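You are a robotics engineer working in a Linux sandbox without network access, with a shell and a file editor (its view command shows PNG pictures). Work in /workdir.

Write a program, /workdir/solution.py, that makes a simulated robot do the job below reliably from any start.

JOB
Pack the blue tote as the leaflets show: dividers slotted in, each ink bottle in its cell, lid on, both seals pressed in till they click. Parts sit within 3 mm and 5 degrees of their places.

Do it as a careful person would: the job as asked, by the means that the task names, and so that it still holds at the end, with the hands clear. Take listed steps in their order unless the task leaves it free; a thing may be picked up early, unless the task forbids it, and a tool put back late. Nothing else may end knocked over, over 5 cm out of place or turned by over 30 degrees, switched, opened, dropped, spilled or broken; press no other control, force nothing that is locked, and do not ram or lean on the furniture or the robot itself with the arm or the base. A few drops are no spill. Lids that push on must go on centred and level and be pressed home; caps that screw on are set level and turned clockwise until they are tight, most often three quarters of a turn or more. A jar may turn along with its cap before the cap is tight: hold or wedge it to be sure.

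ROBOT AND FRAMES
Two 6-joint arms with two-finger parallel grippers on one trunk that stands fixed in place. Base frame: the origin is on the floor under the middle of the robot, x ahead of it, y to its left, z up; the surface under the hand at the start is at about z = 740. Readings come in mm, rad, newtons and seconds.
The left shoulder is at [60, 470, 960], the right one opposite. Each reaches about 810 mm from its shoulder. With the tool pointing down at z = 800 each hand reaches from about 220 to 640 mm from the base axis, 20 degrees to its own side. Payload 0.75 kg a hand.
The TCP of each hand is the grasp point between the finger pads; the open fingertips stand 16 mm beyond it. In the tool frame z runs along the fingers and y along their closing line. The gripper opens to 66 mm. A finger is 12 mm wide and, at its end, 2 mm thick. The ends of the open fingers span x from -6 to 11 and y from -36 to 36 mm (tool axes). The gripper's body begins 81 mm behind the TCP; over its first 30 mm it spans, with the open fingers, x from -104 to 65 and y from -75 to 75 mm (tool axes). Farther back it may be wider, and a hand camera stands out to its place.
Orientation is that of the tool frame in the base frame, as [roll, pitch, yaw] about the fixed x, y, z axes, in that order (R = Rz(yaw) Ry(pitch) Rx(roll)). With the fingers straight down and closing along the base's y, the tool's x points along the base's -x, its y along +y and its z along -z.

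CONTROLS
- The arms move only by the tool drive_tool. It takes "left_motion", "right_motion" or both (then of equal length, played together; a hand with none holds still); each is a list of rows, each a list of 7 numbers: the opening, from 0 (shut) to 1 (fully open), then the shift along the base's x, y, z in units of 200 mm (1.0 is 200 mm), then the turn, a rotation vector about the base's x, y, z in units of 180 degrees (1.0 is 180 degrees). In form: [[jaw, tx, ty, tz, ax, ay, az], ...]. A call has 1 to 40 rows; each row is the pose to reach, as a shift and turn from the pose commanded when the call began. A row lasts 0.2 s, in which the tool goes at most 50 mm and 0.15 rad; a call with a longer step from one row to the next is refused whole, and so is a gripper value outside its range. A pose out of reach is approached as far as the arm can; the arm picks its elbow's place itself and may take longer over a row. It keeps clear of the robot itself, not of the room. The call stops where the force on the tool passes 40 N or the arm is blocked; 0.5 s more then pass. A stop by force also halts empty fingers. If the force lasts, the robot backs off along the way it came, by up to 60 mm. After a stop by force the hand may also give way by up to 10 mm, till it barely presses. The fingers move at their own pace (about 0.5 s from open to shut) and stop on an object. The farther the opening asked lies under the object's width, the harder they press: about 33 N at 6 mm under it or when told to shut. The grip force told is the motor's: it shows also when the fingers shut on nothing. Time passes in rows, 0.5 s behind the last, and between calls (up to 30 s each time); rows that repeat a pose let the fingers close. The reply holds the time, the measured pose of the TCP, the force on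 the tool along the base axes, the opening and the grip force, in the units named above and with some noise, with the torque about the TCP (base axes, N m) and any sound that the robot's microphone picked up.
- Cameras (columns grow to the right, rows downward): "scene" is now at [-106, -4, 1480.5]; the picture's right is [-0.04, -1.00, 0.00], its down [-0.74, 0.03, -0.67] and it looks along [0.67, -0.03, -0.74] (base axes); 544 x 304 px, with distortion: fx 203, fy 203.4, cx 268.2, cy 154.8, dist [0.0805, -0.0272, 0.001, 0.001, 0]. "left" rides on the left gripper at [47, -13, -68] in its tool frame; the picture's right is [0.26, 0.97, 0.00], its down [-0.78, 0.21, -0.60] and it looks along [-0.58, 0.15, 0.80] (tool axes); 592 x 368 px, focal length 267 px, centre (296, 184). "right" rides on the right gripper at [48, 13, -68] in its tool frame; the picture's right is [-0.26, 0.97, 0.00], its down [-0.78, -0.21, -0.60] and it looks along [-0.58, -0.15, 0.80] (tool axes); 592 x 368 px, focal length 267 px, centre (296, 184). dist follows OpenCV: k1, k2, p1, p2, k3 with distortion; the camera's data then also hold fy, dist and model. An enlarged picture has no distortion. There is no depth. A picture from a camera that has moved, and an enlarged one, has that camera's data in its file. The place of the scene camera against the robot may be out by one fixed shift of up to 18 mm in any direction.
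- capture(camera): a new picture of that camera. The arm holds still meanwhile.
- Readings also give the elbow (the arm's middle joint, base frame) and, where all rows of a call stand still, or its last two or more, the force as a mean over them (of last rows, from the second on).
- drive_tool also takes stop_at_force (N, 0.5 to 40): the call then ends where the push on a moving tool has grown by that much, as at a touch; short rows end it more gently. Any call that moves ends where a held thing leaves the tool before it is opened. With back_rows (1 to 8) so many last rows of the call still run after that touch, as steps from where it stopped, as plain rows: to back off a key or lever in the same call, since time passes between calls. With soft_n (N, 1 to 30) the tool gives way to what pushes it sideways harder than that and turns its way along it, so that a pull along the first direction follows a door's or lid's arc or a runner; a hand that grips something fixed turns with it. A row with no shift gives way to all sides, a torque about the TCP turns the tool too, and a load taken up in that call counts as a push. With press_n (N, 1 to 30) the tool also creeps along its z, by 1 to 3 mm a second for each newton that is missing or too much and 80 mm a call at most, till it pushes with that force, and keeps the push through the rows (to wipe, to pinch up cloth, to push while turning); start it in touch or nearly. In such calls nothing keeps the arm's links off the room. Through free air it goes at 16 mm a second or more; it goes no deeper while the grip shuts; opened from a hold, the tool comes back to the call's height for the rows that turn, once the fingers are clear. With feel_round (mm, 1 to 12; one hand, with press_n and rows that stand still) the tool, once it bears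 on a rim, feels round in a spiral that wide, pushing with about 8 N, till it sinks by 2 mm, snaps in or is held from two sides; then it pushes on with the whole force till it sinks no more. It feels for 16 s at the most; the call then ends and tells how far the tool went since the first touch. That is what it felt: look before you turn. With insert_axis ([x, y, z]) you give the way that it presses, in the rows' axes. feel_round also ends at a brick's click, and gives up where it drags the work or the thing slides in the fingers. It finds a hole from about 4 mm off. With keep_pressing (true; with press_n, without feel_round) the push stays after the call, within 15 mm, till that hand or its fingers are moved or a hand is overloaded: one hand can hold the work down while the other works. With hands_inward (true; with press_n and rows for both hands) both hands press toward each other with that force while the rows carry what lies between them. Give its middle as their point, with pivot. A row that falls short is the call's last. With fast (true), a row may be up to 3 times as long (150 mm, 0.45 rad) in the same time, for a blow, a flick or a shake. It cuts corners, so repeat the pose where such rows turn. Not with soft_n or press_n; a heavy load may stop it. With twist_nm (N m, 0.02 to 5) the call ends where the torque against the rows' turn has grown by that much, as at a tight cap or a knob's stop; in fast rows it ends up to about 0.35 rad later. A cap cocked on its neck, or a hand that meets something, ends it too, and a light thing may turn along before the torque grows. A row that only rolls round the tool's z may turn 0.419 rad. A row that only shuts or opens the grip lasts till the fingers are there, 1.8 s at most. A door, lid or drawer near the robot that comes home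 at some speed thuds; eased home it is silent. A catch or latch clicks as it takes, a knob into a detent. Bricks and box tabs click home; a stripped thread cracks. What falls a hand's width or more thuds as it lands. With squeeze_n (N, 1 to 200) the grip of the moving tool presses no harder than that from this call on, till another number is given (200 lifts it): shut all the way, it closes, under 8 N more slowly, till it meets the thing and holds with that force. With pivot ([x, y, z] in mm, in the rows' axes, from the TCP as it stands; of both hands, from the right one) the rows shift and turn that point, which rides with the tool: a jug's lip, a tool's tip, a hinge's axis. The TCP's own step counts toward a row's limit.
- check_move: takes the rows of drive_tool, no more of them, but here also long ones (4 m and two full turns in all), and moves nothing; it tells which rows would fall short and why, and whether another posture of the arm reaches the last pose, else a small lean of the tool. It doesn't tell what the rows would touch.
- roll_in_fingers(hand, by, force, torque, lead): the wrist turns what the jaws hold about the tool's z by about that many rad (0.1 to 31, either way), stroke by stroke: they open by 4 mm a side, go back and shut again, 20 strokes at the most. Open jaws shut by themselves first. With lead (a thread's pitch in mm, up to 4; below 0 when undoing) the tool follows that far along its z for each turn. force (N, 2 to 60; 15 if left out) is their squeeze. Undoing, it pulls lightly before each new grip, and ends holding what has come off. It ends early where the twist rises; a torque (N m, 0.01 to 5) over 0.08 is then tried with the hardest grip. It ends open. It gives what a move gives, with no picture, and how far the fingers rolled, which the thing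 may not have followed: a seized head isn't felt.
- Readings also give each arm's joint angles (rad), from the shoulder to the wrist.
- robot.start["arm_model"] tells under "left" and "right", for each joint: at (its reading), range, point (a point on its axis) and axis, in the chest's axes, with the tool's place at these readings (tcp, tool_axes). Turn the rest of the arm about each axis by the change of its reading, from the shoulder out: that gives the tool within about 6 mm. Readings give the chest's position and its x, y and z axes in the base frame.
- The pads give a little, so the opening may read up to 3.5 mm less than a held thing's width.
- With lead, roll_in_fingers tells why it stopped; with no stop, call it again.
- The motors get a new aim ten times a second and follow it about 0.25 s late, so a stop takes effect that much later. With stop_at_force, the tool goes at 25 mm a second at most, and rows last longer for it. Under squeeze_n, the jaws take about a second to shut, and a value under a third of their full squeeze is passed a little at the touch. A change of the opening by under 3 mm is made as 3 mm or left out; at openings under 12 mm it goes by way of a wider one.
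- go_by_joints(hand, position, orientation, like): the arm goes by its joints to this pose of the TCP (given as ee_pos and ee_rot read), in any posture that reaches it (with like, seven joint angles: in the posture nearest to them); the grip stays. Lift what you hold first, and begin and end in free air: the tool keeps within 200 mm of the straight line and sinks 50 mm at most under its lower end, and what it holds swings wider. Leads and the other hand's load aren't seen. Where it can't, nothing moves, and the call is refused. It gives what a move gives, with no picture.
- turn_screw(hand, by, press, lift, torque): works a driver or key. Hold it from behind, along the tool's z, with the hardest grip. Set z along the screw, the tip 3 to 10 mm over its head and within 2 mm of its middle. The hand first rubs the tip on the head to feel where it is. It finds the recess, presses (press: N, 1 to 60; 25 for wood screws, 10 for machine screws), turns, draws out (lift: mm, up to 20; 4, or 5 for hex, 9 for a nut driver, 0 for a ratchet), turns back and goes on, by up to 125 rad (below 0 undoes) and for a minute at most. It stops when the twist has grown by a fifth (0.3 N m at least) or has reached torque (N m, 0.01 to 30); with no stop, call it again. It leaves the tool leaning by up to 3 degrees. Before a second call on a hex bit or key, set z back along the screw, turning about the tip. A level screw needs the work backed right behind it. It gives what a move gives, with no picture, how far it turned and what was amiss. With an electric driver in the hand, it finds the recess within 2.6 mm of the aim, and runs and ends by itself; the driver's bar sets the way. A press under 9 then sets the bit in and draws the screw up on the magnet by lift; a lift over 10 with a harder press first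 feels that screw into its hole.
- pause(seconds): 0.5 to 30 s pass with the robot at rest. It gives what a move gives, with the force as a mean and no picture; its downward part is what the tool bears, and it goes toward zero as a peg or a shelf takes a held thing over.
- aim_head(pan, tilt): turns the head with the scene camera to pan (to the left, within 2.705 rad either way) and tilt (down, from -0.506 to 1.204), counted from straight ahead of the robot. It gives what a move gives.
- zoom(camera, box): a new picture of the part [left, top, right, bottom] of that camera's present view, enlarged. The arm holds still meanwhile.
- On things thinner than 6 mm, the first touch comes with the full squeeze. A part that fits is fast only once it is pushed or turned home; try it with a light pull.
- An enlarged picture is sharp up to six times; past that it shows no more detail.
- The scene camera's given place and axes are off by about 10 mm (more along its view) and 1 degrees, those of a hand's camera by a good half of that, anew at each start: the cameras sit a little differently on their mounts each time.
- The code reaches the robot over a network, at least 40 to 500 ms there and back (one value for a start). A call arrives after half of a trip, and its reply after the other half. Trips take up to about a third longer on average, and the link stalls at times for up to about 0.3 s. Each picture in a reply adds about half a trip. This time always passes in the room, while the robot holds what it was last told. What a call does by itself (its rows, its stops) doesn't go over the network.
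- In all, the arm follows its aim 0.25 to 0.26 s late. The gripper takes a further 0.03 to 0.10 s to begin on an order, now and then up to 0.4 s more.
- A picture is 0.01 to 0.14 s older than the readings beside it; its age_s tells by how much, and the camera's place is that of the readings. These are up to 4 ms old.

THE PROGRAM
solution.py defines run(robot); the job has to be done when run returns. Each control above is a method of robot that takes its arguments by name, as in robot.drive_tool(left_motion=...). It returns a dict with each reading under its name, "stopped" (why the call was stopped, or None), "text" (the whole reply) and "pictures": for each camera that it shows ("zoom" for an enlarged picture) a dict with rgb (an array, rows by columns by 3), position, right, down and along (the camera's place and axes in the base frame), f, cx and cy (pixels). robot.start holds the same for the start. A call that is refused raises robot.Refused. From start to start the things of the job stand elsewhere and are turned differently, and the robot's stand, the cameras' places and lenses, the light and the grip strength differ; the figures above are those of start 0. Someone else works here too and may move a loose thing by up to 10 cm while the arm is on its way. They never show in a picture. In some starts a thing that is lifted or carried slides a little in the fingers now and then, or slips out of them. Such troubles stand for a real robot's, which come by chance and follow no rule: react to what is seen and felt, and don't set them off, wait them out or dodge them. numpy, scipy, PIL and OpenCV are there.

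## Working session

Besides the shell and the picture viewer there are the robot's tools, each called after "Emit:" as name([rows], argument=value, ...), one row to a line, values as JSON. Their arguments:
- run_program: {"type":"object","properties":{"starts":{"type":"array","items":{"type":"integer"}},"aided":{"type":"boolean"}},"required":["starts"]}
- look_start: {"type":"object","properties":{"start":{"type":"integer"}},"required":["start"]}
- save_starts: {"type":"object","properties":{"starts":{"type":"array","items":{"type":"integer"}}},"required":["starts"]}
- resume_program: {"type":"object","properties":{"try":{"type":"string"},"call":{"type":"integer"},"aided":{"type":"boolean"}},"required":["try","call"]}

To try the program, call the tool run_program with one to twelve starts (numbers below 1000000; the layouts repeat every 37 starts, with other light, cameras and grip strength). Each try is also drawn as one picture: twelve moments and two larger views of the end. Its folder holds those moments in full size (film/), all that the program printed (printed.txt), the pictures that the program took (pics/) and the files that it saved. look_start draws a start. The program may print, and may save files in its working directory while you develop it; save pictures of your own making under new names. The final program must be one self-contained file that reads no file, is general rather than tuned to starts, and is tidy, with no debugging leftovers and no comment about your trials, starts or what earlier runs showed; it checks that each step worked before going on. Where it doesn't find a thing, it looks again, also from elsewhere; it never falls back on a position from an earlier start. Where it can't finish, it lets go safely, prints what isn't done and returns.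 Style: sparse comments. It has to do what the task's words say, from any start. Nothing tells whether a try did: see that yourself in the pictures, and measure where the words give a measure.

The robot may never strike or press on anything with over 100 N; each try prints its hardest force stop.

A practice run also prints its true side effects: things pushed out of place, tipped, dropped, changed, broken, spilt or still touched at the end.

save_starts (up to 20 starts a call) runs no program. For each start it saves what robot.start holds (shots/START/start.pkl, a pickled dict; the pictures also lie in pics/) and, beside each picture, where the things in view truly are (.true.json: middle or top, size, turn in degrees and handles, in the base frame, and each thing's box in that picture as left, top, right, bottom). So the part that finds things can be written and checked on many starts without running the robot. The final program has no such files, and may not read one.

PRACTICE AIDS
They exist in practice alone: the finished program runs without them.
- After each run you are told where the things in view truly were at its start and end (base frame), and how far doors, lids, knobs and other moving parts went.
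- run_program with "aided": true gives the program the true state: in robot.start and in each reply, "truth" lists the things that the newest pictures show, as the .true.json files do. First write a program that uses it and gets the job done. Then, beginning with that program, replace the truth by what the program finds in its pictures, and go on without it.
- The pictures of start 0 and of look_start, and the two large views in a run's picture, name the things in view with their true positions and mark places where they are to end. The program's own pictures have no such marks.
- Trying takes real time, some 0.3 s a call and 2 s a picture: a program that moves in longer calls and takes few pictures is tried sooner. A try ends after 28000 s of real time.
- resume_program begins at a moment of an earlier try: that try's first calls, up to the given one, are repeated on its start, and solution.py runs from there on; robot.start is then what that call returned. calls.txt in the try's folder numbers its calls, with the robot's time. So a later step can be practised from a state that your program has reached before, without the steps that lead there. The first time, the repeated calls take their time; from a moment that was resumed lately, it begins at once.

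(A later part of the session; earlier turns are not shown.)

```bash
cd /workdir; cat src/a_base.py src/b_arm.py
```

```text
"""Packs the blue tote: dividers, ink bottles, lid and seals.

Poses are 4x4 matrices in the base frame (mm). Every part is located by fitting its known
shape to the edges in a picture; the same fits calibrate the arms and the cameras.
"""
import contextlib
import copy
import functools
import itertools

import cv2
import numpy as np
from scipy.spatial import ConvexHull
from scipy.spatial.transform import Rotation

TABLE = 740.0
HANDS = ("left", "right")
SIDE, OTHER = {"left": -1, "right": 1}, {"left": "right", "right": "left"}
X, Y, Z = np.eye(3)
DEG = np.pi / 180


class Trouble(Exception):
    """A step did not work."""


def must(done, otherwise):
    if not done:
        raise Trouble(otherwise)


# ---------------------------------------------------------------- geometry

def rx(a):
    c, s = np.cos(a), np.sin(a)
    return np.array([[1, 0, 0], [0, c, -s], [0, s, c]])


def ry(a):
    c, s = np.cos(a), np.sin(a)
    return np.array([[c, 0, s], [0, 1, 0], [-s, 0, c]])


def rz(a):
    c, s = np.cos(a), np.sin(a)
    return np.array([[c, -s, 0], [s, c, 0], [0, 0, 1]])


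def turn(v):
    return cv2.Rodrigues(np.array(v, float))[0]


def rotvec(R):
    v = 0.5 * np.array([R[2, 1] - R[1, 2], R[0, 2] - R[2, 0], R[1, 0] - R[0, 1]])
    s, c = np.linalg.norm(v), (np.trace(R) - 1) / 2
    if c < -0.9:
        return Rotation.from_matrix(R).as_rotvec()
    return v * (np.arctan2(s, c) / s if s > 1e-12 else 1)


def pose(p=(0, 0, 0), R=None):
    T = np.eye(4)
    T[:3, 3] = p
    if R is not None:
        T[:3, :3] = R
    return T


def flat(x, y, yaw, z=TABLE):
    return pose((x, y, z), rz(yaw))


def inv(T):
    return pose(-T[:3, :3].T @ T[:3, 3], T[:3, :3].T)


def apply(T, P):
    return np.asarray(P, float) @ T[:3, :3].T + T[:3, 3]


def nudge(v):
    return pose(v[:3], turn(v[3:]))


def gap(A, B):
    """The shift and turn, in A's axes, that lead from A to B."""
    D = inv(A) @ B
    return np.r_[D[:3, 3], rotvec(D[:3, :3])]


def shifted(T, d):
    return pose(d) @ T


def yaw_of(T):
    return np.arctan2(T[1, 0], T[0, 0])


def wrap(a, period=2 * np.pi):
    return (a + period / 2) % period - period / 2


def unit(v):
    v = np.asarray(v, float)
    return v / (np.linalg.norm(v, axis=-1, keepdims=True) + 1e-12)


def norm(v):
    return float(np.linalg.norm(v))


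# ---------------------------------------------------------------- arm kinematics

SHOULDER = {"left": np.array([60.0, 470, 960]), "right": np.array([60.0, -470, 960])}
UPPER, FORE, HAND = float(np.hypot(60, 300)), 300.0, 199.8
CRANK = float(np.arctan2(60, 300))
TOOL_AXES = np.array([[0, 0, 1.0], [0, 1, 0], [-1, 0, 0]])
DOWN = np.diag([-1.0, 1, -1])
LOW = np.array([-2.0, -1.2, 0.2, -2.2, 0.2, -2.85])
HIGH = np.array([2.0, 1.19, 2.7, 2.2, 2.08, 2.85])


def links(hand, q):
    """Elbow, wrist and tool pose at the joint angles q."""
    side = SIDE[hand]
    base = rz(side * q[0])
    elbow = SHOULDER[hand] + base @ ry(q[1]) @ [60.0, 0, 300]
    fore = base @ ry(q[1] + q[2] - np.pi / 2)
    wrist = elbow + FORE * fore[:, 0]
    R = fore @ rx(side * q[3]) @ ry(q[4]) @ rx(side * q[5])
    return elbow, wrist, pose(wrist + HAND * R[:, 0], R @ TOOL_AXES)


def forward(hand, q):
    return links(hand, q)[2]


def inverses(hand, T):
    """Joint angles for a stack of tool poses, and how far the wrist lies from the shoulder."""
    side = SIDE[hand]
    d = T[:, :3, 3] - HAND * T[:, :3, 2] - SHOULDER[hand].astype(T.dtype)
    span = np.sqrt(np.einsum("ij,ij->i", d, d))
    r = np.clip(span, 50, UPPER + FORE - 0.1)
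    azimuth, rise = np.arctan2(d[:, 1], d[:, 0]), np.arctan2(d[:, 2], np.hypot(d[:, 0], d[:, 1]))
    q1 = np.pi / 2 - CRANK - rise - np.arccos((UPPER ** 2 + r ** 2 - FORE ** 2) / (2 * UPPER * r))
    pitch = np.arccos((FORE ** 2 + r ** 2 - UPPER ** 2) / (2 * FORE * r)) - rise
    ca, sa, cp, sp = np.cos(azimuth), np.sin(azimuth), np.cos(pitch), np.sin(pitch)
    fore = np.stack([ca * cp, sa * cp, -sp, -sa, ca, 0 * ca, ca * sp, sa * sp, cp], 1).reshape(-1, 3, 3)
    M = fore @ T[:, :3, :3]
    return np.c_[side * azimuth, q1, np.pi / 2 - q1 + pitch, side * np.arctan2(M[:, 1, 2], -M[:, 2, 2]),
                 np.arccos(np.clip(M[:, 0, 2], -1, 1)), side * np.arctan2(M[:, 0, 1], -M[:, 0, 0])], span


def inverse(hand, T):
    q, span = inverses(hand, T[None])
    return q[0] if span[0] < UPPER + FORE - 1 else None


def strain(hand, T):
    """How badly each pose suits the arm: 0 is at ease, infinite is out of reach."""
    d = T[:, :3, 3] - HAND * T[:, :3, 2] - SHOULDER[hand]
    near, cost = np.einsum("ij,ij->i", d, d) < 597 ** 2, np.full(len(T), np.inf, np.float32)
    q, span = inverses(hand, T[near].astype(np.float32))
    limits = np.maximum(0, [(span - 540) / 40, (q[:, 1] - 1.12) / 0.045, (0.4 - q[:, 4]) / 0.15])
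    ease = (limits ** 2).sum(0) + 0.15 * q[:, 3] ** 2 + 0.03 * q[:, 5] ** 2
    cost[near] = np.where(((q > LOW) & (q < HIGH)).all(1), ease, np.inf)
    return cost


def within_reach(hand, T, span=585):
    d = T[:3, 3] - HAND * T[:3, 2] - SHOULDER[hand]
    return shifted(T, -unit(d) * max(0, norm(d) - span))


def leaning(bearing, tilt, roll=0.0):
    """The tool points down, tilted towards the bearing; unrolled, its camera is underneath."""
    return rz(bearing) @ ry(-tilt) @ DOWN @ rz(roll)


def bearing_of(hand, p):
    return np.arctan2(p[1] - SHOULDER[hand][1], p[0] - SHOULDER[hand][0])


def jacobian(hand, q):
    """How the tool shifts and turns, in its own axes, with each joint."""
    T = forward(hand, q)
    return np.array([gap(T, forward(hand, q + 1e-5 * e)) / 1e-5 for e in np.eye(6)]).T


def loads(hand, q, extra=0.0):
    """Gravity's torque on each joint, in units of that on a level, stretched shoulder."""
    elbow, wrist, T = links(hand, q)
    side, shoulder = SIDE[hand], SHOULDER[hand]
    base = rz(side * q[0])
    fore = base @ ry(q[1] + q[2] - np.pi / 2)
    grip = T[:3, 3] - 110 * T[:3, 2] - 10 * T[:3, 0]
    masses = [(0.7, 0.3 * shoulder + 0.7 * elbow, 1), (0.75, (elbow + wrist) / 2, 2),
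              (0.8, grip, 5), (extra, T[:3, 3], 5)]
    joints = [(shoulder, side * Z), (shoulder, base[:, 1]), (elbow, base[:, 1]), (wrist, side * fore[:, 0]),
              (wrist, (fore @ rx(side * q[3]))[:, 1]), (wrist, side * T[:3, 2])]
    return np.array([sum(m * (a[1] * (p[0] - o[0]) - a[0] * (p[1] - o[1])) for m, p, last in masses if j <= last)
                     for j, (o, a) in enumerate(joints)]) / 1000


# ---------------------------------------------------------------- one arm

SAG = np.array([0, 30, 24, 110, 90, 0]) * 1e-3
PLAY = np.array([4.4, 10.8, 7.5, 2.8, 3.4, 4.5]) * 1e-3
CLOSE = np.array([0.8, 1.0, 1.5, 2.5, 2.5, 4]) * 1e-3
WANDER = np.array([0.6] * 3 + [0.002] * 3)
READING = np.array([0.1] * 3 + [0.0006] * 3)
LIMITS = np.array([[-3.0, -1.7, 0.06, -3.0, 0.1, -3.04], [3.0, 1.21, 3.0, 3.0, 2.17, 3.04]])
OPEN = 66.0


def told(reply, hand):
    return pose(reply[hand + "_ee_pos"], Rotation.from_euler("xyz", reply[hand + "_ee_rot"]).as_matrix())


def euler(T):
    return [float(a) for a in Rotation.from_matrix(T[:3, :3]).as_euler("xyz")]


def line(A, B, step=6.0):
    d, w = B[:3, 3] - A[:3, 3], rotvec(B[:3, :3] @ A[:3, :3].T)
    n = int(max(norm(d) / step, norm(w) * 400 / step)) + 1
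    return [pose(A[:3, 3] + d * t, turn(w * t) @ A[:3, :3]) for t in np.arange(1, n + 1) / n]


class Arm:
    """Each joint sags under its load and lags by its play; both are learnt and commanded ahead."""

    def __init__(self, robot, hand):
        self.robot, self.hand = robot, hand
        self.offset = np.zeros(6)
        self.jaw, self.load, self.snapped = OPEN, 0.0, False
        self.give = np.c_[SAG, PLAY, np.zeros(6)]
        self.doubt = np.array([np.diag([0.2 * s, 0.25 * p, 0.002]) ** 2 for s, p in zip(SAG, PLAY)])
        self.read(robot.start)
        self.aim, self.adrift = self.q - self.sag(self.q), True

    def read(self, reply):
        q = np.delete(np.array(reply[self.hand + "_joint angles"], float), 2)
        J = jacobian(self.hand, q) / READING[:, None]
        self.q = q + np.linalg.solve(J.T @ J + np.eye(6) / 0.001 ** 2, J.T @ (gap(forward(self.hand, q), told(reply, self.hand)) / READING))
        self.width = float(reply[self.hand + "_gripper_width"])
        self.force = np.array(reply[self.hand + "_ft_force"], float)
        self.text = reply["text"]
        self.snapped |= any(sound in str(reply.get("heard")) for sound in ("snap", "click"))

    def tool(self):
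        return forward(self.hand, self.q + self.offset)

    def joints(self, T):
        q = inverse(self.hand, T)
        must(q is not None, "a pose is out of reach")
        return np.clip(q - self.offset, LIMITS[0], LIMITS[1])

    def sag(self, q):
        return self.give[:, 0] * loads(self.hand, q, self.load) + self.give[:, 2]

    def home(self, q):
        """Goes to q by the joints, which also makes the commanded pose known again."""
        aim = q - self.sag(q)
        T = forward(self.hand, aim)
        self.read(self.robot.go_by_joints(hand=self.hand, position=[float(v) for v in T[:3, 3]], orientation=euler(T),
                                          like=[float(a) for a in np.insert(aim, 2, 0)]))
        self.aim, self.adrift = aim, False

    def send(self, aims, **options):
        """Plays joint commands as rows; tells whether they all ran."""
        rows, last, before = [], self.aim, forward(self.hand, self.aim)
        for aim in aims:
            T = forward(self.hand, aim)
            d = gap(before, T)
            n = int(max(norm(d[:3]) / 44, norm(d[3:]) / 0.13)) + 1
            rows += [last + (aim - last) * (i + 1) / n for i in range(n)]
            last, before = aim, T
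        for i in range(0, len(rows), 40):
            origin, motion = forward(self.hand, self.aim), []
            for aim in rows[i:i + 40]:
                T = forward(self.hand, aim)
                step = np.r_[(T[:3, 3] - origin[:3, 3]) / 200, rotvec(T[:3, :3] @ origin[:3, :3].T) / np.pi]
                motion.append([self.jaw / OPEN] + [float(v) for v in step])
            reply = self.robot.drive_tool(**{self.hand + "_motion": motion}, **options)
            self.read(reply)
            if reply["stopped"] or "out of reach" in self.text:
                self.aim, self.adrift = self.q - ("measured one" not in str(reply["stopped"])) * self.sag(self.q), True
                return False
            self.aim = aim
        return True

    def follow(self, path, learn=True, hold=2):
        """Leads the joints through path, one point a row, and ends with the play relaxed."""
        start, mark, way, aims = self.q, self.q.copy(), np.zeros(6), []
        for i, q in enumerate(path):
            ahead = path[min(i + 1, len(path) - 1)]
            moving = np.abs(ahead - mark) > CLOSE
            way = np.where(moving, np.sign(ahead - mark), way)
            mark = np.where(moving, ahead, mark)
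            if i == 0:
                aims.append(start - self.sag(start) + 0.8 * way * self.give[:, 1])
            aims.append(q - self.sag(q) + way * self.give[:, 1])
        end, peak = path[-1], aims[-1]
        if not self.send(aims + [peak] * hold + [end - self.sag(end)]):
            return False
        if learn and not self.adrift:
            noise = 1e-6 + ((np.linalg.pinv(jacobian(self.hand, end)) * WANDER) ** 2).sum(1)
            for j in np.flatnonzero(np.abs(end - start) > 0.015):
                row = np.array([loads(self.hand, end, self.load)[j], -way[j], 1])
                P = self.doubt[j] + np.diag([0, 0.03 * PLAY[j], 2e-4]) ** 2
                gain = P @ row / (row @ P @ row + noise[j])
                self.give[j] += gain * np.clip(self.q[j] - peak[j] - row @ self.give[j], -0.008, 0.008)
                self.doubt[j] = P - np.outer(gain, row @ P)
        return True

    def swing(self, *goals, pace=30.0):
        """Through joint positions, in free air."""
        path, q = [], self.q
        for goal in goals:
            poses = [forward(self.hand, q + (goal - q) * t) for t in np.linspace(0, 1, 5)]
            steps = [gap(a, b) for a, b in zip(poses, poses[1:])]
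            n = int(sum(max(norm(d[:3]), 300 * norm(d[3:])) for d in steps) / pace * 1.3) + 2
            t = np.arange(1, n + 1) / n
            path += [q + (goal - q) * s for s in 0.5 * t + 0.25 * (1 - np.cos(np.pi * t))]
            q = goal
        return self.follow(path)

    def slide(self, T, step=6.0, learn=True):
        """Straight to the tool pose T."""
        return self.follow([self.joints(P) for P in line(self.tool(), T, step)], learn)

    def settle(self, T, within=0.7, tries=6, point=(0, 0, 0), learn=True):
        """Corrects till the given point of the tool is where T has it; height counts half."""
        goal, extra = self.joints(T), np.zeros(6)
        for i in range(tries + 1):
            miss = apply(self.tool(), point) - apply(T, point)
            if i == tries or norm(miss * [1, 1, 0.5]) < within * (1 + 0.1 * i) and norm(gap(T, self.tool())[3:]) < 0.015:
                return miss
            self.follow([goal + extra], learn, hold=1)
            extra += 0.25 * (goal - self.q)

    def grip(self, opening, rows=4, **options):
        self.jaw = float(np.clip(opening, 0, OPEN))
        self.send([self.aim] * rows, **options)
        return self.width
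```

```bash
cd /workdir; cat src/c_shapes.py src/d_see.py
```

```text
# ---------------------------------------------------------------- shapes

class Solid:
    """A convex body."""

    def __init__(self, corners):
        self.corners = np.array(corners, float)
        self.hull = ConvexHull(self.corners)
        self.planes = np.unique(self.hull.equations.round(5), axis=0)
        self.middle = (self.corners.min(0) + self.corners.max(0)) / 2
        self.radius = np.linalg.norm(self.corners - self.middle, axis=1).max()

    def distance(self, P):
        return (P @ self.planes[:, :3].T + self.planes[:, 3]).max(-1)

    def hides(self, eye, P, grow):
        a, b = (Q @ self.planes[:, :3].T + self.planes[:, 3] - grow for Q in (eye, P))
        t = a / np.where(a == b, 1e-9, a - b)
        enter, leave = np.where(a > 0, t, 0).max(1), np.where(b > 0, t, 1).min(1)
        return (enter < leave) & ~((a > 0) & (b > 0)).any(1)

    def skin(self, step):
        """Points on the surface, about step apart."""
        P = []
        for tri in self.corners[self.hull.simplices]:
            n = int(np.ptp(tri, axis=0).max() / step * 2) + 1
            P.append(np.array([(i, j, n - i - j) for i in range(n + 1) for j in range(n + 1 - i)]) @ tri / n)
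        P = np.vstack([self.corners] + P)
        return P[np.unique(np.round(P / step), axis=0, return_index=True)[1]]


def block(xs, ys, zs):
    return Solid(list(itertools.product(xs, ys, zs)))


def lathe(profile):
    return Solid([(r * np.cos(a), r * np.sin(a), z) for r, z in profile for a in np.arange(16) * np.pi / 8])


def stroke(a, b, outward, step=5.0):
    """Edge samples: point, direction, and the way that leads off the face."""
    a, b = np.array(a, float), np.array(b, float)
    n = max(1, round(norm(b - a) / step))
    return np.array([np.r_[a + (b - a) * (i + 0.5) / n, unit(b - a), outward] for i in range(n)])


def rims(corners, across, step=4.0):
    """Both rims of a plate, each sample with the normals of its two faces; the corners run round across."""
    corners, rows = np.array(corners, float), []
    for a, b in zip(corners, np.roll(corners, -1, 0)):
        side = unit(np.cross(b - a, across))
        for d in (across, -across):
            samples = stroke(a + d, b + d, unit(side + unit(d)), step)
            rows.append(np.c_[samples, np.tile(np.r_[side, unit(d)], (len(samples), 1))])
    return np.vstack(rows)


def slab(hx, hy, low, high, step=5.0):
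    return rims([(x, y, (low + high) / 2) for x, y in ((-hx, -hy), (hx, -hy), (hx, hy), (-hx, hy))], Z * (high - low) / 2, step)


def frame(hx, hy, z, way=1, step=5.0):
    return np.vstack([stroke((-hx, s * hy, z), (hx, s * hy, z), s * way * Y, step) for s in (1, -1)]
                     + [stroke((s * hx, -hy, z), (s * hx, hy, z), s * way * X, step) for s in (1, -1)])


def ring(r, z, x=0.0, way=1, n=24):
    a = np.arange(n) * 2 * np.pi / n
    c, s, o = np.cos(a), np.sin(a), np.zeros(n)
    return np.c_[x + r * c, r * s, o + z, -s, c, o, way * c, way * s, o]


def outline(profile, eye, step):
    """The silhouette of a convex turned body as seen from eye."""
    r, z = np.array([(0, profile[0][1])] + profile + [(0, profile[-1][1])], float).T
    normal = unit(np.c_[np.diff(z), -np.diff(r)])
    cos = (r[1:] - normal[:, 1] * (eye[2] - z[1:]) / np.maximum(normal[:, 0], 1e-9)) / np.hypot(eye[0], eye[1])
    limit, rows = np.arccos(np.clip(cos, -1, 1)), []
    for i in range(1, len(profile) + 1):
        for s in (1, -1):
            n = int(abs(limit[i] - limit[i - 1]) * r[i] / step)
            out = unit(normal[i] + normal[i - 1])
            rows += [(s * (limit[i - 1] + (limit[i] - limit[i - 1]) * (k + 0.5) / n), r[i], z[i], 0, 1, 0, *out) for k in range(n)]
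            dr, dz = r[i + 1] - r[i], z[i + 1] - z[i]
            n = max(1, round(np.hypot(dr, dz) / step)) if 0 < limit[i] < np.pi and dz else 0
            rows += [(s * limit[i], r[i] + dr * (k + 0.5) / n, z[i] + dz * (k + 0.5) / n, dr, 0, dz, *normal[i]) for k in range(n)]
    a, r, z, dr, da, dz, nr, nz = np.reshape(rows, (-1, 8)).T
    c, s = np.cos(a + np.arctan2(eye[1], eye[0])), np.sin(a + np.arctan2(eye[1], eye[0]))
    return np.c_[r * c, r * s, z, unit(np.c_[dr * c - da * s, dr * s + da * c, dz]), nr * c, nr * s, nz]


class Shape:
    def __init__(self, name, colour, solids, edges=(), plates=(), profiles=(), step=3.0, label=None):
        self.name, self.colour, self.solids, self.profiles, self.step = name, colour, solids, profiles, step
        self.tints = [c for c in (colour, label) if c]
        self.lines, self.plates = np.vstack([np.zeros((0, 9)), *edges]), np.vstack([np.zeros((0, 15)), *plates])
        self.corners = np.vstack([s.corners for s in solids])
        self.middle = (self.corners.min(0) + self.corners.max(0)) / 2
        self.radius = np.linalg.norm(self.corners - self.middle, axis=1).max()
        self.turns = np.array([pose(R=rz(a)) for a in np.linspace(0, 2 * np.pi, 24 if profiles else 2, False)])

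    def skin(self):
        return np.vstack([s.skin(min(10, self.radius / 5)) for s in self.solids])

    def core(self):
        """Points a little inside the surface."""
        P = np.vstack([s.middle + 0.7 * (s.skin(self.radius / 5) - s.middle) for s in self.solids])
        return P[::len(P) // 120 + 1]

    def edges(self, eye):
        P, ray = self.plates, eye - self.plates[:, :3]
        contour = (P[:, 9:12] * ray).sum(1) * (P[:, 12:] * ray).sum(1) < 0
        return np.vstack([self.lines, P[contour, :9]] + [outline(p, eye, self.step) for p in self.profiles])

    def hides(self, eye, P, grow):
        hit = np.zeros(len(P), bool)
        rays = unit(P - eye)
        for s in self.solids:
            near = ~hit & (np.linalg.norm(np.cross(rays, s.middle - eye), axis=1) < s.radius + 2 * abs(grow))
            if near.any():
                hit[near] = s.hides(eye, P[near], grow)
        return hit


RIM, FLOOR, HOLE, PITCH = 86.0, 4.0, 148.0, 64.0
SIGNS = list(itertools.product((1, -1), repeat=2))

TOTE = Shape("tote", "blue",
             [block((-132, 132), (-68, 68), (0, FLOOR))]
             + [block((-134, 134), (64 * s, 70 * s), (0, RIM)) for s in (1, -1)]
             + [block((128 * s, 134 * s), (-70, 70), (0, RIM)) for s in (1, -1)]
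             + [block((134 * s, 162 * s), (-40, 40), (RIM - 8, RIM)) for s in (1, -1)],
             [frame(128, 64, RIM, -1)]
             + [stroke((-134, 70 * s, RIM), (134, 70 * s, RIM), s * Y) for s in (1, -1)]
             + [stroke((162 * s, -40, RIM), (162 * s, 40, RIM), s * X) for s in (1, -1)]
             + [stroke((136 * s, 40 * t, RIM), (162 * s, 40 * t, RIM), t * Y) for s, t in SIGNS]
             + [stroke((134 * s, 42 * t, RIM), (134 * s, 70 * t, RIM), s * X) for s, t in SIGNS])

BODY = [(25, 0), (26, 1.2), (26, 44), (24.6, 47), (20, 50), (13, 53.5)]
CAP = [(15, 53.3), (15, 72.6)]
BOTTLE = {c: Shape(c + " bottle", c, [lathe(BODY), lathe(CAP)], profiles=[BODY, CAP], label="grey")
          for c in ("green", "yellow", "black", "red")}
BOTTLES = tuple(BOTTLE.values())
HEAD, STEM = [(9, 16), (9, 30.4), (7.6, 32)], [(1.5, 0), (3, 3), (3, 16)]
SEAL = Shape("seal", "orange", [lathe(HEAD), lathe(STEM)], profiles=[HEAD, STEM], step=1.2)
LID = Shape("lid", "grey", [block((-162, 162), (-70, 70), (6, 10)), block((-45, 45), (-7.3, 7.3), (10, 34)),
                            block((-127, 127), (-63, 63), (0, 6))],
            [frame(44.5, 6.3, 33), ring(3.9, 10, HOLE, -1, 12), ring(3.9, 10, -HOLE, -1, 12)], [slab(162, 70, 6, 10)])
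RACK = Shape("rack", "card", [block((-150, 150), (-50, 50), (0, 8))]
             + [block((x - 6, x + 6), (-48, 48), (8, 20)) for x in (-113, -39, 39, 113)], plates=[slab(150, 50, 0, 8)])
HOLDER = Shape("holder", "card", [block((-48, 48), (-17, 17), (0, 22))], plates=[slab(48, 17, 0, 22, 3)])


def divider(name, half, bottom, top):
    corners = [(-half, 8), (3 - half, 0), *bottom, (half - 3, 0), (half, 8), (half, 52), *top, (-half, 52)]
    solid = Solid([(x, y, z) for x, z in corners for y in (-2, 2)])
    return Shape(name, "card", [solid], plates=[rims([(x, 0, z) for x, z in corners], -2 * Y, 3)])


LONG = divider("long divider", 125, [], [(x + d, z) for x in (PITCH, 0, -PITCH)
                                         for d, z in ((4, 52), (2.4, 49), (2.4, 26), (-2.4, 26), (-2.4, 49), (-4, 52))])
SHORT = divider("short divider", 61, [(-4.5, 0), (-2.4, 3), (-2.4, 27), (2.4, 27), (2.4, 3), (4.5, 0)], [])
DIVIDERS = (LONG, SHORT)
TRUNK = Shape("trunk", None, [block((-300, 180), (-640, 640), (700, 840))])

FINGER = [(x, y, z) for xs, ys, z in (((-2, 8), (0, 1.5), 15.5), ((-21.5, 18), (0, 25), -40)) for x in xs for y in ys]
KNUCKLE = [(x, y, z) for xs, ys, z in (((-20, 18), (0, 23), -35), ((-26, 28), (0, 28), -48), ((-28, 28), (0, 30), -81))
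           for x in xs for y in ys]
HOUSING = [block((-30, 30), (-75, 75), (-111, -81)), block((-104, -30), (-24, 24), (-135, -81)),
           block((-35, 35), (-35, 35), (-200, -111)), block((30, 66), (-26, 26), (-100, -68))]


@functools.lru_cache(None)
def gripper(opening, fingers_only=False):
    solids, edges = [] if fingers_only else list(HOUSING), []
    for s in (1, -1):
        place = lambda p: (p[0], s * (opening / 2 + p[1]), p[2])
        solids += [Solid([place(p) for p in part]) for part in (FINGER, KNUCKLE)]
        edges += [stroke(place((8.44, 2.33, 14)), place((13.63, 13.93, -12)), s * Y, 1.5),
                  stroke(place((-1, 0, 15.5)), place((7, 0, 15.5)), Z, 1.0),
                  stroke(place((-2.49, 0.14, 13)), place((-14.46, 3.49, -20)), -s * Y, 1.5)]
    return Shape("gripper", None, solids, edges)


# ---------------------------------------------------------------- pictures

# Each colour is a stretch in (log red/green, log blue/green), with its width.
HUES = {"table": ((0.24, -0.05), (0.40, -0.12), 0.10), "red": ((0.62, -0.05), (1.7, -0.2), 0.16),
        "orange": ((0.6, -0.42), (1.0, -1.6), 0.19), "card": ((0.11, -0.28), (0.33, -0.68), 0.15),
        "yellow": ((0.05, -0.5), (0.3, -2.0), 0.17), "green": ((-0.35, -0.22), (-1.3, -0.8), 0.19),
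        "blue": ((-0.15, 0.09), (-0.5, 0.32), 0.13), "grey": ((0.02, 0.0), (-0.08, 0.02), 0.11)}
TABLE_HUE = np.array([0.30, -0.08])


def chroma(rgb):
    level = np.log(np.asarray(rgb, np.float32) + 6)
    return level[..., ::2] - level[..., 1:2]


def hue_charts():
    """For each colour, how well each hue fits it, on a grid of 0.01 from -3 on."""
    hue, like = np.stack(np.meshgrid(*[np.arange(-3, 3, 0.01)] * 2), -1), {}
    for colour, (a, b, width) in HUES.items():
        along = np.subtract(b, a)
        t = np.clip((hue - a) @ along / (along @ along), 0, 1)
        like[colour] = 1 / (1 + (((hue - a - t[..., None] * along) / width) ** 2).sum(-1) ** 2)
    best = np.max(list(like.values()), 0)
    return {colour: (v * v / best).astype(np.float32) for colour, v in like.items()}


CHARTS = hue_charts()


def lookup(image, uv):
    at = (uv - 0.5).astype(np.float32)
    return cv2.remap(image, at[..., 0], at[..., 1], cv2.INTER_LINEAR, borderMode=cv2.BORDER_REPLICATE)


def camera_of(picture):
    u, _, v = np.linalg.svd(np.c_[picture["right"], picture["down"], picture["along"]])
    return pose(picture["position"], u @ v)


class View:
    """A picture, its camera's pose, and the bodies that stood in the room at the time."""

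    def __init__(self, picture, camera, q=None):
        self.rgb = np.asarray(picture["rgb"], np.float32)
        self.f, self.centre = picture["f"], np.array([picture["cx"], picture["cy"]])
        self.size = np.array(self.rgb.shape[1::-1])
        self.camera, self.q, self.pose = camera, q, camera_of(picture)
        self.bodies, self.cast, self.level, self.maps = [], np.zeros(2, np.float32), 160.0, {}
        self.vague, self.trimmed = [], False

    def project(self, P):
        C = (np.asarray(P, float) - self.pose[:3, 3]) @ self.pose[:3, :3]
        return self.centre + self.f * C[..., :2] / np.maximum(C[..., 2:], 5)

    def inside(self, uv, margin=2):
        return ((uv > margin) & (uv < self.size - margin)).all(-1)

    def covered(self, P, but=None, grow=1.0):
        hit = np.zeros(len(P), bool)
        for owner, shape, T in self.bodies:
            if owner is not but:
                hit |= shape.hides(apply(inv(T), self.pose[:3, 3]), apply(inv(T), P), grow + 4 * (owner in self.vague))
        return hit

    def blot(self, image, P):
        """Clears the image where the convex body with these corners shows."""
        C = apply(inv(self.pose), P)
        ahead, behind = C[C[:, 2] > 10], C[C[:, 2] <= 10]
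        if len(ahead):
            C = np.vstack([ahead] + [a + (b - a) * (a[2] - 10) / (a[2] - b[2]) for a in ahead for b in behind])
            uv = self.centre + self.f * C[:, :2] / C[:, 2:]
            outline = cv2.convexHull(np.clip(uv, -30000, 30000).astype(np.int32))
            cv2.fillConvexPoly(image, outline, 0)
            cv2.polylines(image, [outline], True, 0, 3)

    def member(self, colour):
        if colour not in self.maps:
            rgb = cv2.GaussianBlur(self.rgb, (0, 0), 0.7)
            like = lookup(CHARTS["grey" if colour == "black" else colour], (chroma(rgb) - self.cast + 3) * 100)
            if colour == "black":
                like = np.maximum(like / (1 + (rgb[..., 0] / (1.5 * self.level)) ** 8), 1 / (1 + (rgb.max(2) / (0.3 * self.level)) ** 6))
            self.maps[colour] = like
        return self.maps[colour]

    def steps(self, uv, normal, reach, tints, keep=4):
        """The strongest colour steps along each normal: their places and how much they look like the part's edge."""
        s = np.arange(-reach - 2, reach + 2.1, 0.5)
        rays, side = uv[:, None] + s[:, None] * normal[:, None], normal[:, None, ::-1] * [1, -1]
        rgb = sum(lookup(self.rgb, rays + k * side) for k in (-1.5, 0, 1.5)) / 3
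        g = np.linalg.norm(rgb[:, 2:] - rgb[:, :-2], axis=2)
        a, b, c = g[:, 2:-4], g[:, 3:-3], g[:, 4:-2]
        weight = np.where((b >= a) & (b > c), b * b / (b * b + 60), 0)
        if tints:
            own, light = np.max([lookup(self.member(colour), rays) for colour in tints], 0), rgb.sum(2)
            darker = np.where(light[:, 7:-1] < light[:, 1:-7], 0.9, 0.4)
            weight = weight * (0.1 + 0.9 * np.sqrt(own[:, 1:-7])) * np.maximum(1 - own[:, 7:-1], darker)
        place = s[4:-4] + np.clip(0.25 * (a - c) / np.minimum(a - 2 * b + c, -1e-6), -0.25, 0.25)
        best = np.argsort(-(weight + 1e-4 * b * (weight > 0)), 1)[:, :keep]
        return np.take_along_axis(place, best, 1), np.take_along_axis(weight, best, 1)


class Fit:
    """The pose of a shape that best explains the edges in some views, given a prior pose and its covariance."""

    def __init__(self, shape, prior, doubt, views, but=None):
        self.shape, self.views, self.but = shape, views, but
        w, V = np.linalg.eigh(doubt)
        self.root = V * np.sqrt(np.maximum(w, 1e-12))
        self.pose, self.count, self.expected, self.share, self.info = prior, 0, 0, 0.0, np.zeros((6, 6))
        self.matched = [0] * len(views)
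        rng = np.random.default_rng(0)
        for reach, blur, draws in ((1, 0.3, 2500), (0.5, 0.15, 1500), (0.15, 0.06, 0), (0.05, 0, 0), (0, 0, 0)):
            rows = [r for r in (self.sample(k, reach) for k in range(len(views))) if r]
            if not rows:
                self.count, self.share = 0, 0.0
                return
            J, place, weight, spread, source = (np.concatenate(c) for c in zip(*rows))
            A, width = J @ self.root, np.maximum(0.6, blur * spread)
            trust = np.minimum(1, 25 / np.bincount(source)[source])
            back = np.linalg.solve(self.root, gap(self.pose, prior))
            starts = [np.zeros(6)]
            if draws:
                tries, some = rng.normal(size=(draws, 6)) * 1.15 * reach, slice(None, None, len(A) // 100 + 1)
                miss = ((place[some] - (tries @ A[some].T)[..., None]) / width[some, None]).astype(np.float32)
                starts += list(tries[np.argsort(-(weight[some] / (1 + miss * miss) ** 2).max(2).sum(1))[:10]])
            _, z, pull = max((self.climb(z, A, place, weight, width, trust, back) for z in starts), key=lambda r: r[0])
            self.pose = self.pose @ nudge(self.root @ z)
        good = pull > 0.45
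        self.count, self.expected, self.share = int(good.sum()), len(good), float(good.mean())
        self.matched = [int(good[source == k].sum()) for k in range(len(views))]
        self.info = (J.T * good * trust) @ J / 0.5 ** 2
        self.doubt = self.root @ np.linalg.inv(self.root.T @ self.info @ self.root + np.eye(6)) @ self.root.T

    def sure(self, least=14):
        return self.count >= least and self.share > (0.7 if self.shape in (TOTE, LID) else 0.5)

    def visible(self, view):
        eye = apply(inv(self.pose), view.pose[:3, 3])
        E = self.shape.edges(eye)
        P = apply(self.pose, E[:, :3])
        seen = view.inside(view.project(P))
        if self.shape.colour:
            seen &= ~self.shape.hides(eye, E[:, :3], -0.4) & ~view.covered(P, self.but)
        return E[seen]

    def sample(self, k, reach):
        view = self.views[k]
        E = self.visible(view)
        if len(E) < 4:
            return None
        at = lambda P, T=self.pose: view.project(apply(T, P))
        uv = at(E[:, :3])
        normal = unit(at(E[:, :3] + 0.1 * E[:, 3:6]) - uv)[:, ::-1] * [1, -1]
        normal *= np.where(((at(E[:, :3] + 0.1 * E[:, 6:]) - uv) * normal).sum(1) < 0, -1, 1)[:, None]
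        J = np.array([((at(E[:, :3], self.pose @ nudge(1e-4 * e)) - uv) * normal).sum(1) / 1e-4 for e in np.eye(6)]).T
        spread = np.minimum(np.linalg.norm(J @ self.root, axis=1), 20)
        span = int(3 + 2.7 * reach * np.percentile(spread, 90))
        return (J, *view.steps(uv, normal, span, self.shape.tints), spread, np.full(len(E), k))

    @staticmethod
    def climb(z, A, place, weight, width, trust, back):
        for i in range(10):
            sigma = np.maximum(0.6, width * max(0.45, 0.85 ** i))
            like = weight * np.exp(-0.5 * ((place - (A @ z)[:, None]) / sigma[:, None]) ** 2)
            share = like / (like.sum(1, keepdims=True) + 0.15)
            scale = trust / sigma ** 2
            z = np.linalg.solve((A.T * share.sum(1) * scale) @ A + np.eye(6), A.T @ ((share * place).sum(1) * scale) + back)
        return like.max(1) @ trust - 0.15 * norm(z - back) ** 2, z, share.max(1)


def spread(x, y, z, about_x, about_y, about_z):
    """A covariance from standard deviations in mm and degrees."""
    return np.diag([x, y, z, about_x * DEG, about_y * DEG, about_z * DEG]) ** 2


def resting(thing, mm, deg, lean=0.15):
    """The covariance, in its own frame, of a thing that may have slid and turned on a level surface, or in its slot."""
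    if thing.shape in DIVIDERS:
        return spread(mm, 0.3, 0.5, 0.7, 0.15, 0.15)
    return moved(spread(mm, mm, 0.6, lean, lean, deg), inv(pose(apply(thing.pose, thing.shape.middle))) @ thing.pose)


def moved(doubt, T):
    """The covariance of a frame that rides at T on the frame with the given one."""
    J = np.array([gap(T, nudge(1e-5 * e) @ T) / 1e-5 for e in np.eye(6)]).T
    return J @ doubt @ J.T


# ---------------------------------------------------------------- calibration

class Rig:
    """Joint offsets, camera mounts and the scene camera's error, solved from views of the tote and the fingers."""

    SLOT = {"left": np.arange(12), "right": np.arange(12, 24), "scene": np.arange(24, 30), "tote": np.arange(30, 33)}
    PRIOR = np.array(([1.2 * DEG, 0.5 * DEG, 0.6 * DEG, 2 * DEG, 2 * DEG, 3 * DEG] + [4, 4, 9] + [0.7 * DEG] * 3) * 2
                     + [13, 13, 20] + [0.9 * DEG] * 3 + [40, 40, 5 * DEG])

    def __init__(self, start):
        self.mount = {hand: inv(told(start, hand)) @ camera_of(start["pictures"][hand]) for hand in HANDS}
        self.x, self.doubt, self.seen = np.zeros(33), np.diag(self.PRIOR ** 2), []
        self.head = self.anchor = np.eye(4)
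        self.mean, self.weight = self.x, np.linalg.inv(self.doubt)

    def moor(self, anchor):
        """Keeps what is learnt, and goes on with the tote standing near a new anchor."""
        self.doubt[30:], self.doubt[:, 30:] = 0, 0
        self.doubt[30:, 30:] = np.diag(self.PRIOR[30:] ** 2)
        self.x = np.r_[self.x[:30], 0, 0, 0]
        self.anchor, self.mean, self.weight, self.seen = anchor, self.x, np.linalg.inv(self.doubt), []

    def offset(self, hand):
        return self.x[self.SLOT[hand][:6]]

    def lens(self, hand, x=None):
        return self.mount[hand] @ nudge((self.x if x is None else x)[self.SLOT[hand][6:]])

    def camera(self, name, q, x=None):
        x = self.x if x is None else x
        if name == "scene":
            return self.head @ nudge(x[24:30])
        return forward(name, q + x[self.SLOT[name][:6]]) @ self.lens(name, x)

    def tote(self, x=None):
        return self.anchor @ flat(*(self.x if x is None else x)[30:], 0)

    def predict(self, name, q, fingers, x):
        return inv(self.lens(name, x)) if fingers else inv(self.camera(name, q, x)) @ self.tote(x)

    def slopes(self, name, q, fingers):
        T, J = self.predict(name, q, fingers, self.x), np.zeros((6, 33))
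        for i in np.r_[self.SLOT[name], self.SLOT["tote"]]:
            J[:, i] = gap(T, self.predict(name, q, fingers, self.x + 1e-5 * (np.arange(33) == i))) / 1e-5
        return T, J

    def learn(self, view, thing):
        """Fits the tote or the view's own fingers and takes the result in."""
        shape = thing.shape
        key = view.camera, view.q, shape is not TOTE
        T, J = self.slopes(*key)
        fit = Fit(shape, view.pose @ T, 1.5 * J @ self.doubt @ J.T + spread(1, 1, 1, 0.3, 0.3, 0.3), [view], thing)
        if fit.share < 0.6 or fit.count < 40:
            return False
        T = inv(view.pose) @ fit.pose
        jitter = spread(0.03, 0.03, 0.03, 0.02, 0.02, 0.02)
        if view.camera in HANDS and shape is TOTE:
            jitter += J[:, self.SLOT[view.camera][:6]] @ J[:, self.SLOT[view.camera][:6]].T * 6e-4 ** 2
        self.seen.append((key, T, np.linalg.solve(np.eye(6) + fit.info @ jitter, fit.info)))
        self.solve()
        return True

    def solve(self):
        for i in range(2):
            H, g = self.weight, self.weight @ (self.mean - self.x)
            for k, (key, T, info) in enumerate(self.seen):
                now, J = self.slopes(*key)
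                miss = gap(now, T)
                w = 1.0 if i == 0 and k == len(self.seen) - 1 else 1 / (1 + miss @ info @ miss / 40)
                H, g = H + w * J.T @ info @ J, g + w * J.T @ info @ miss
            self.doubt = np.linalg.inv(H)
            self.x = self.x + self.doubt @ g
```

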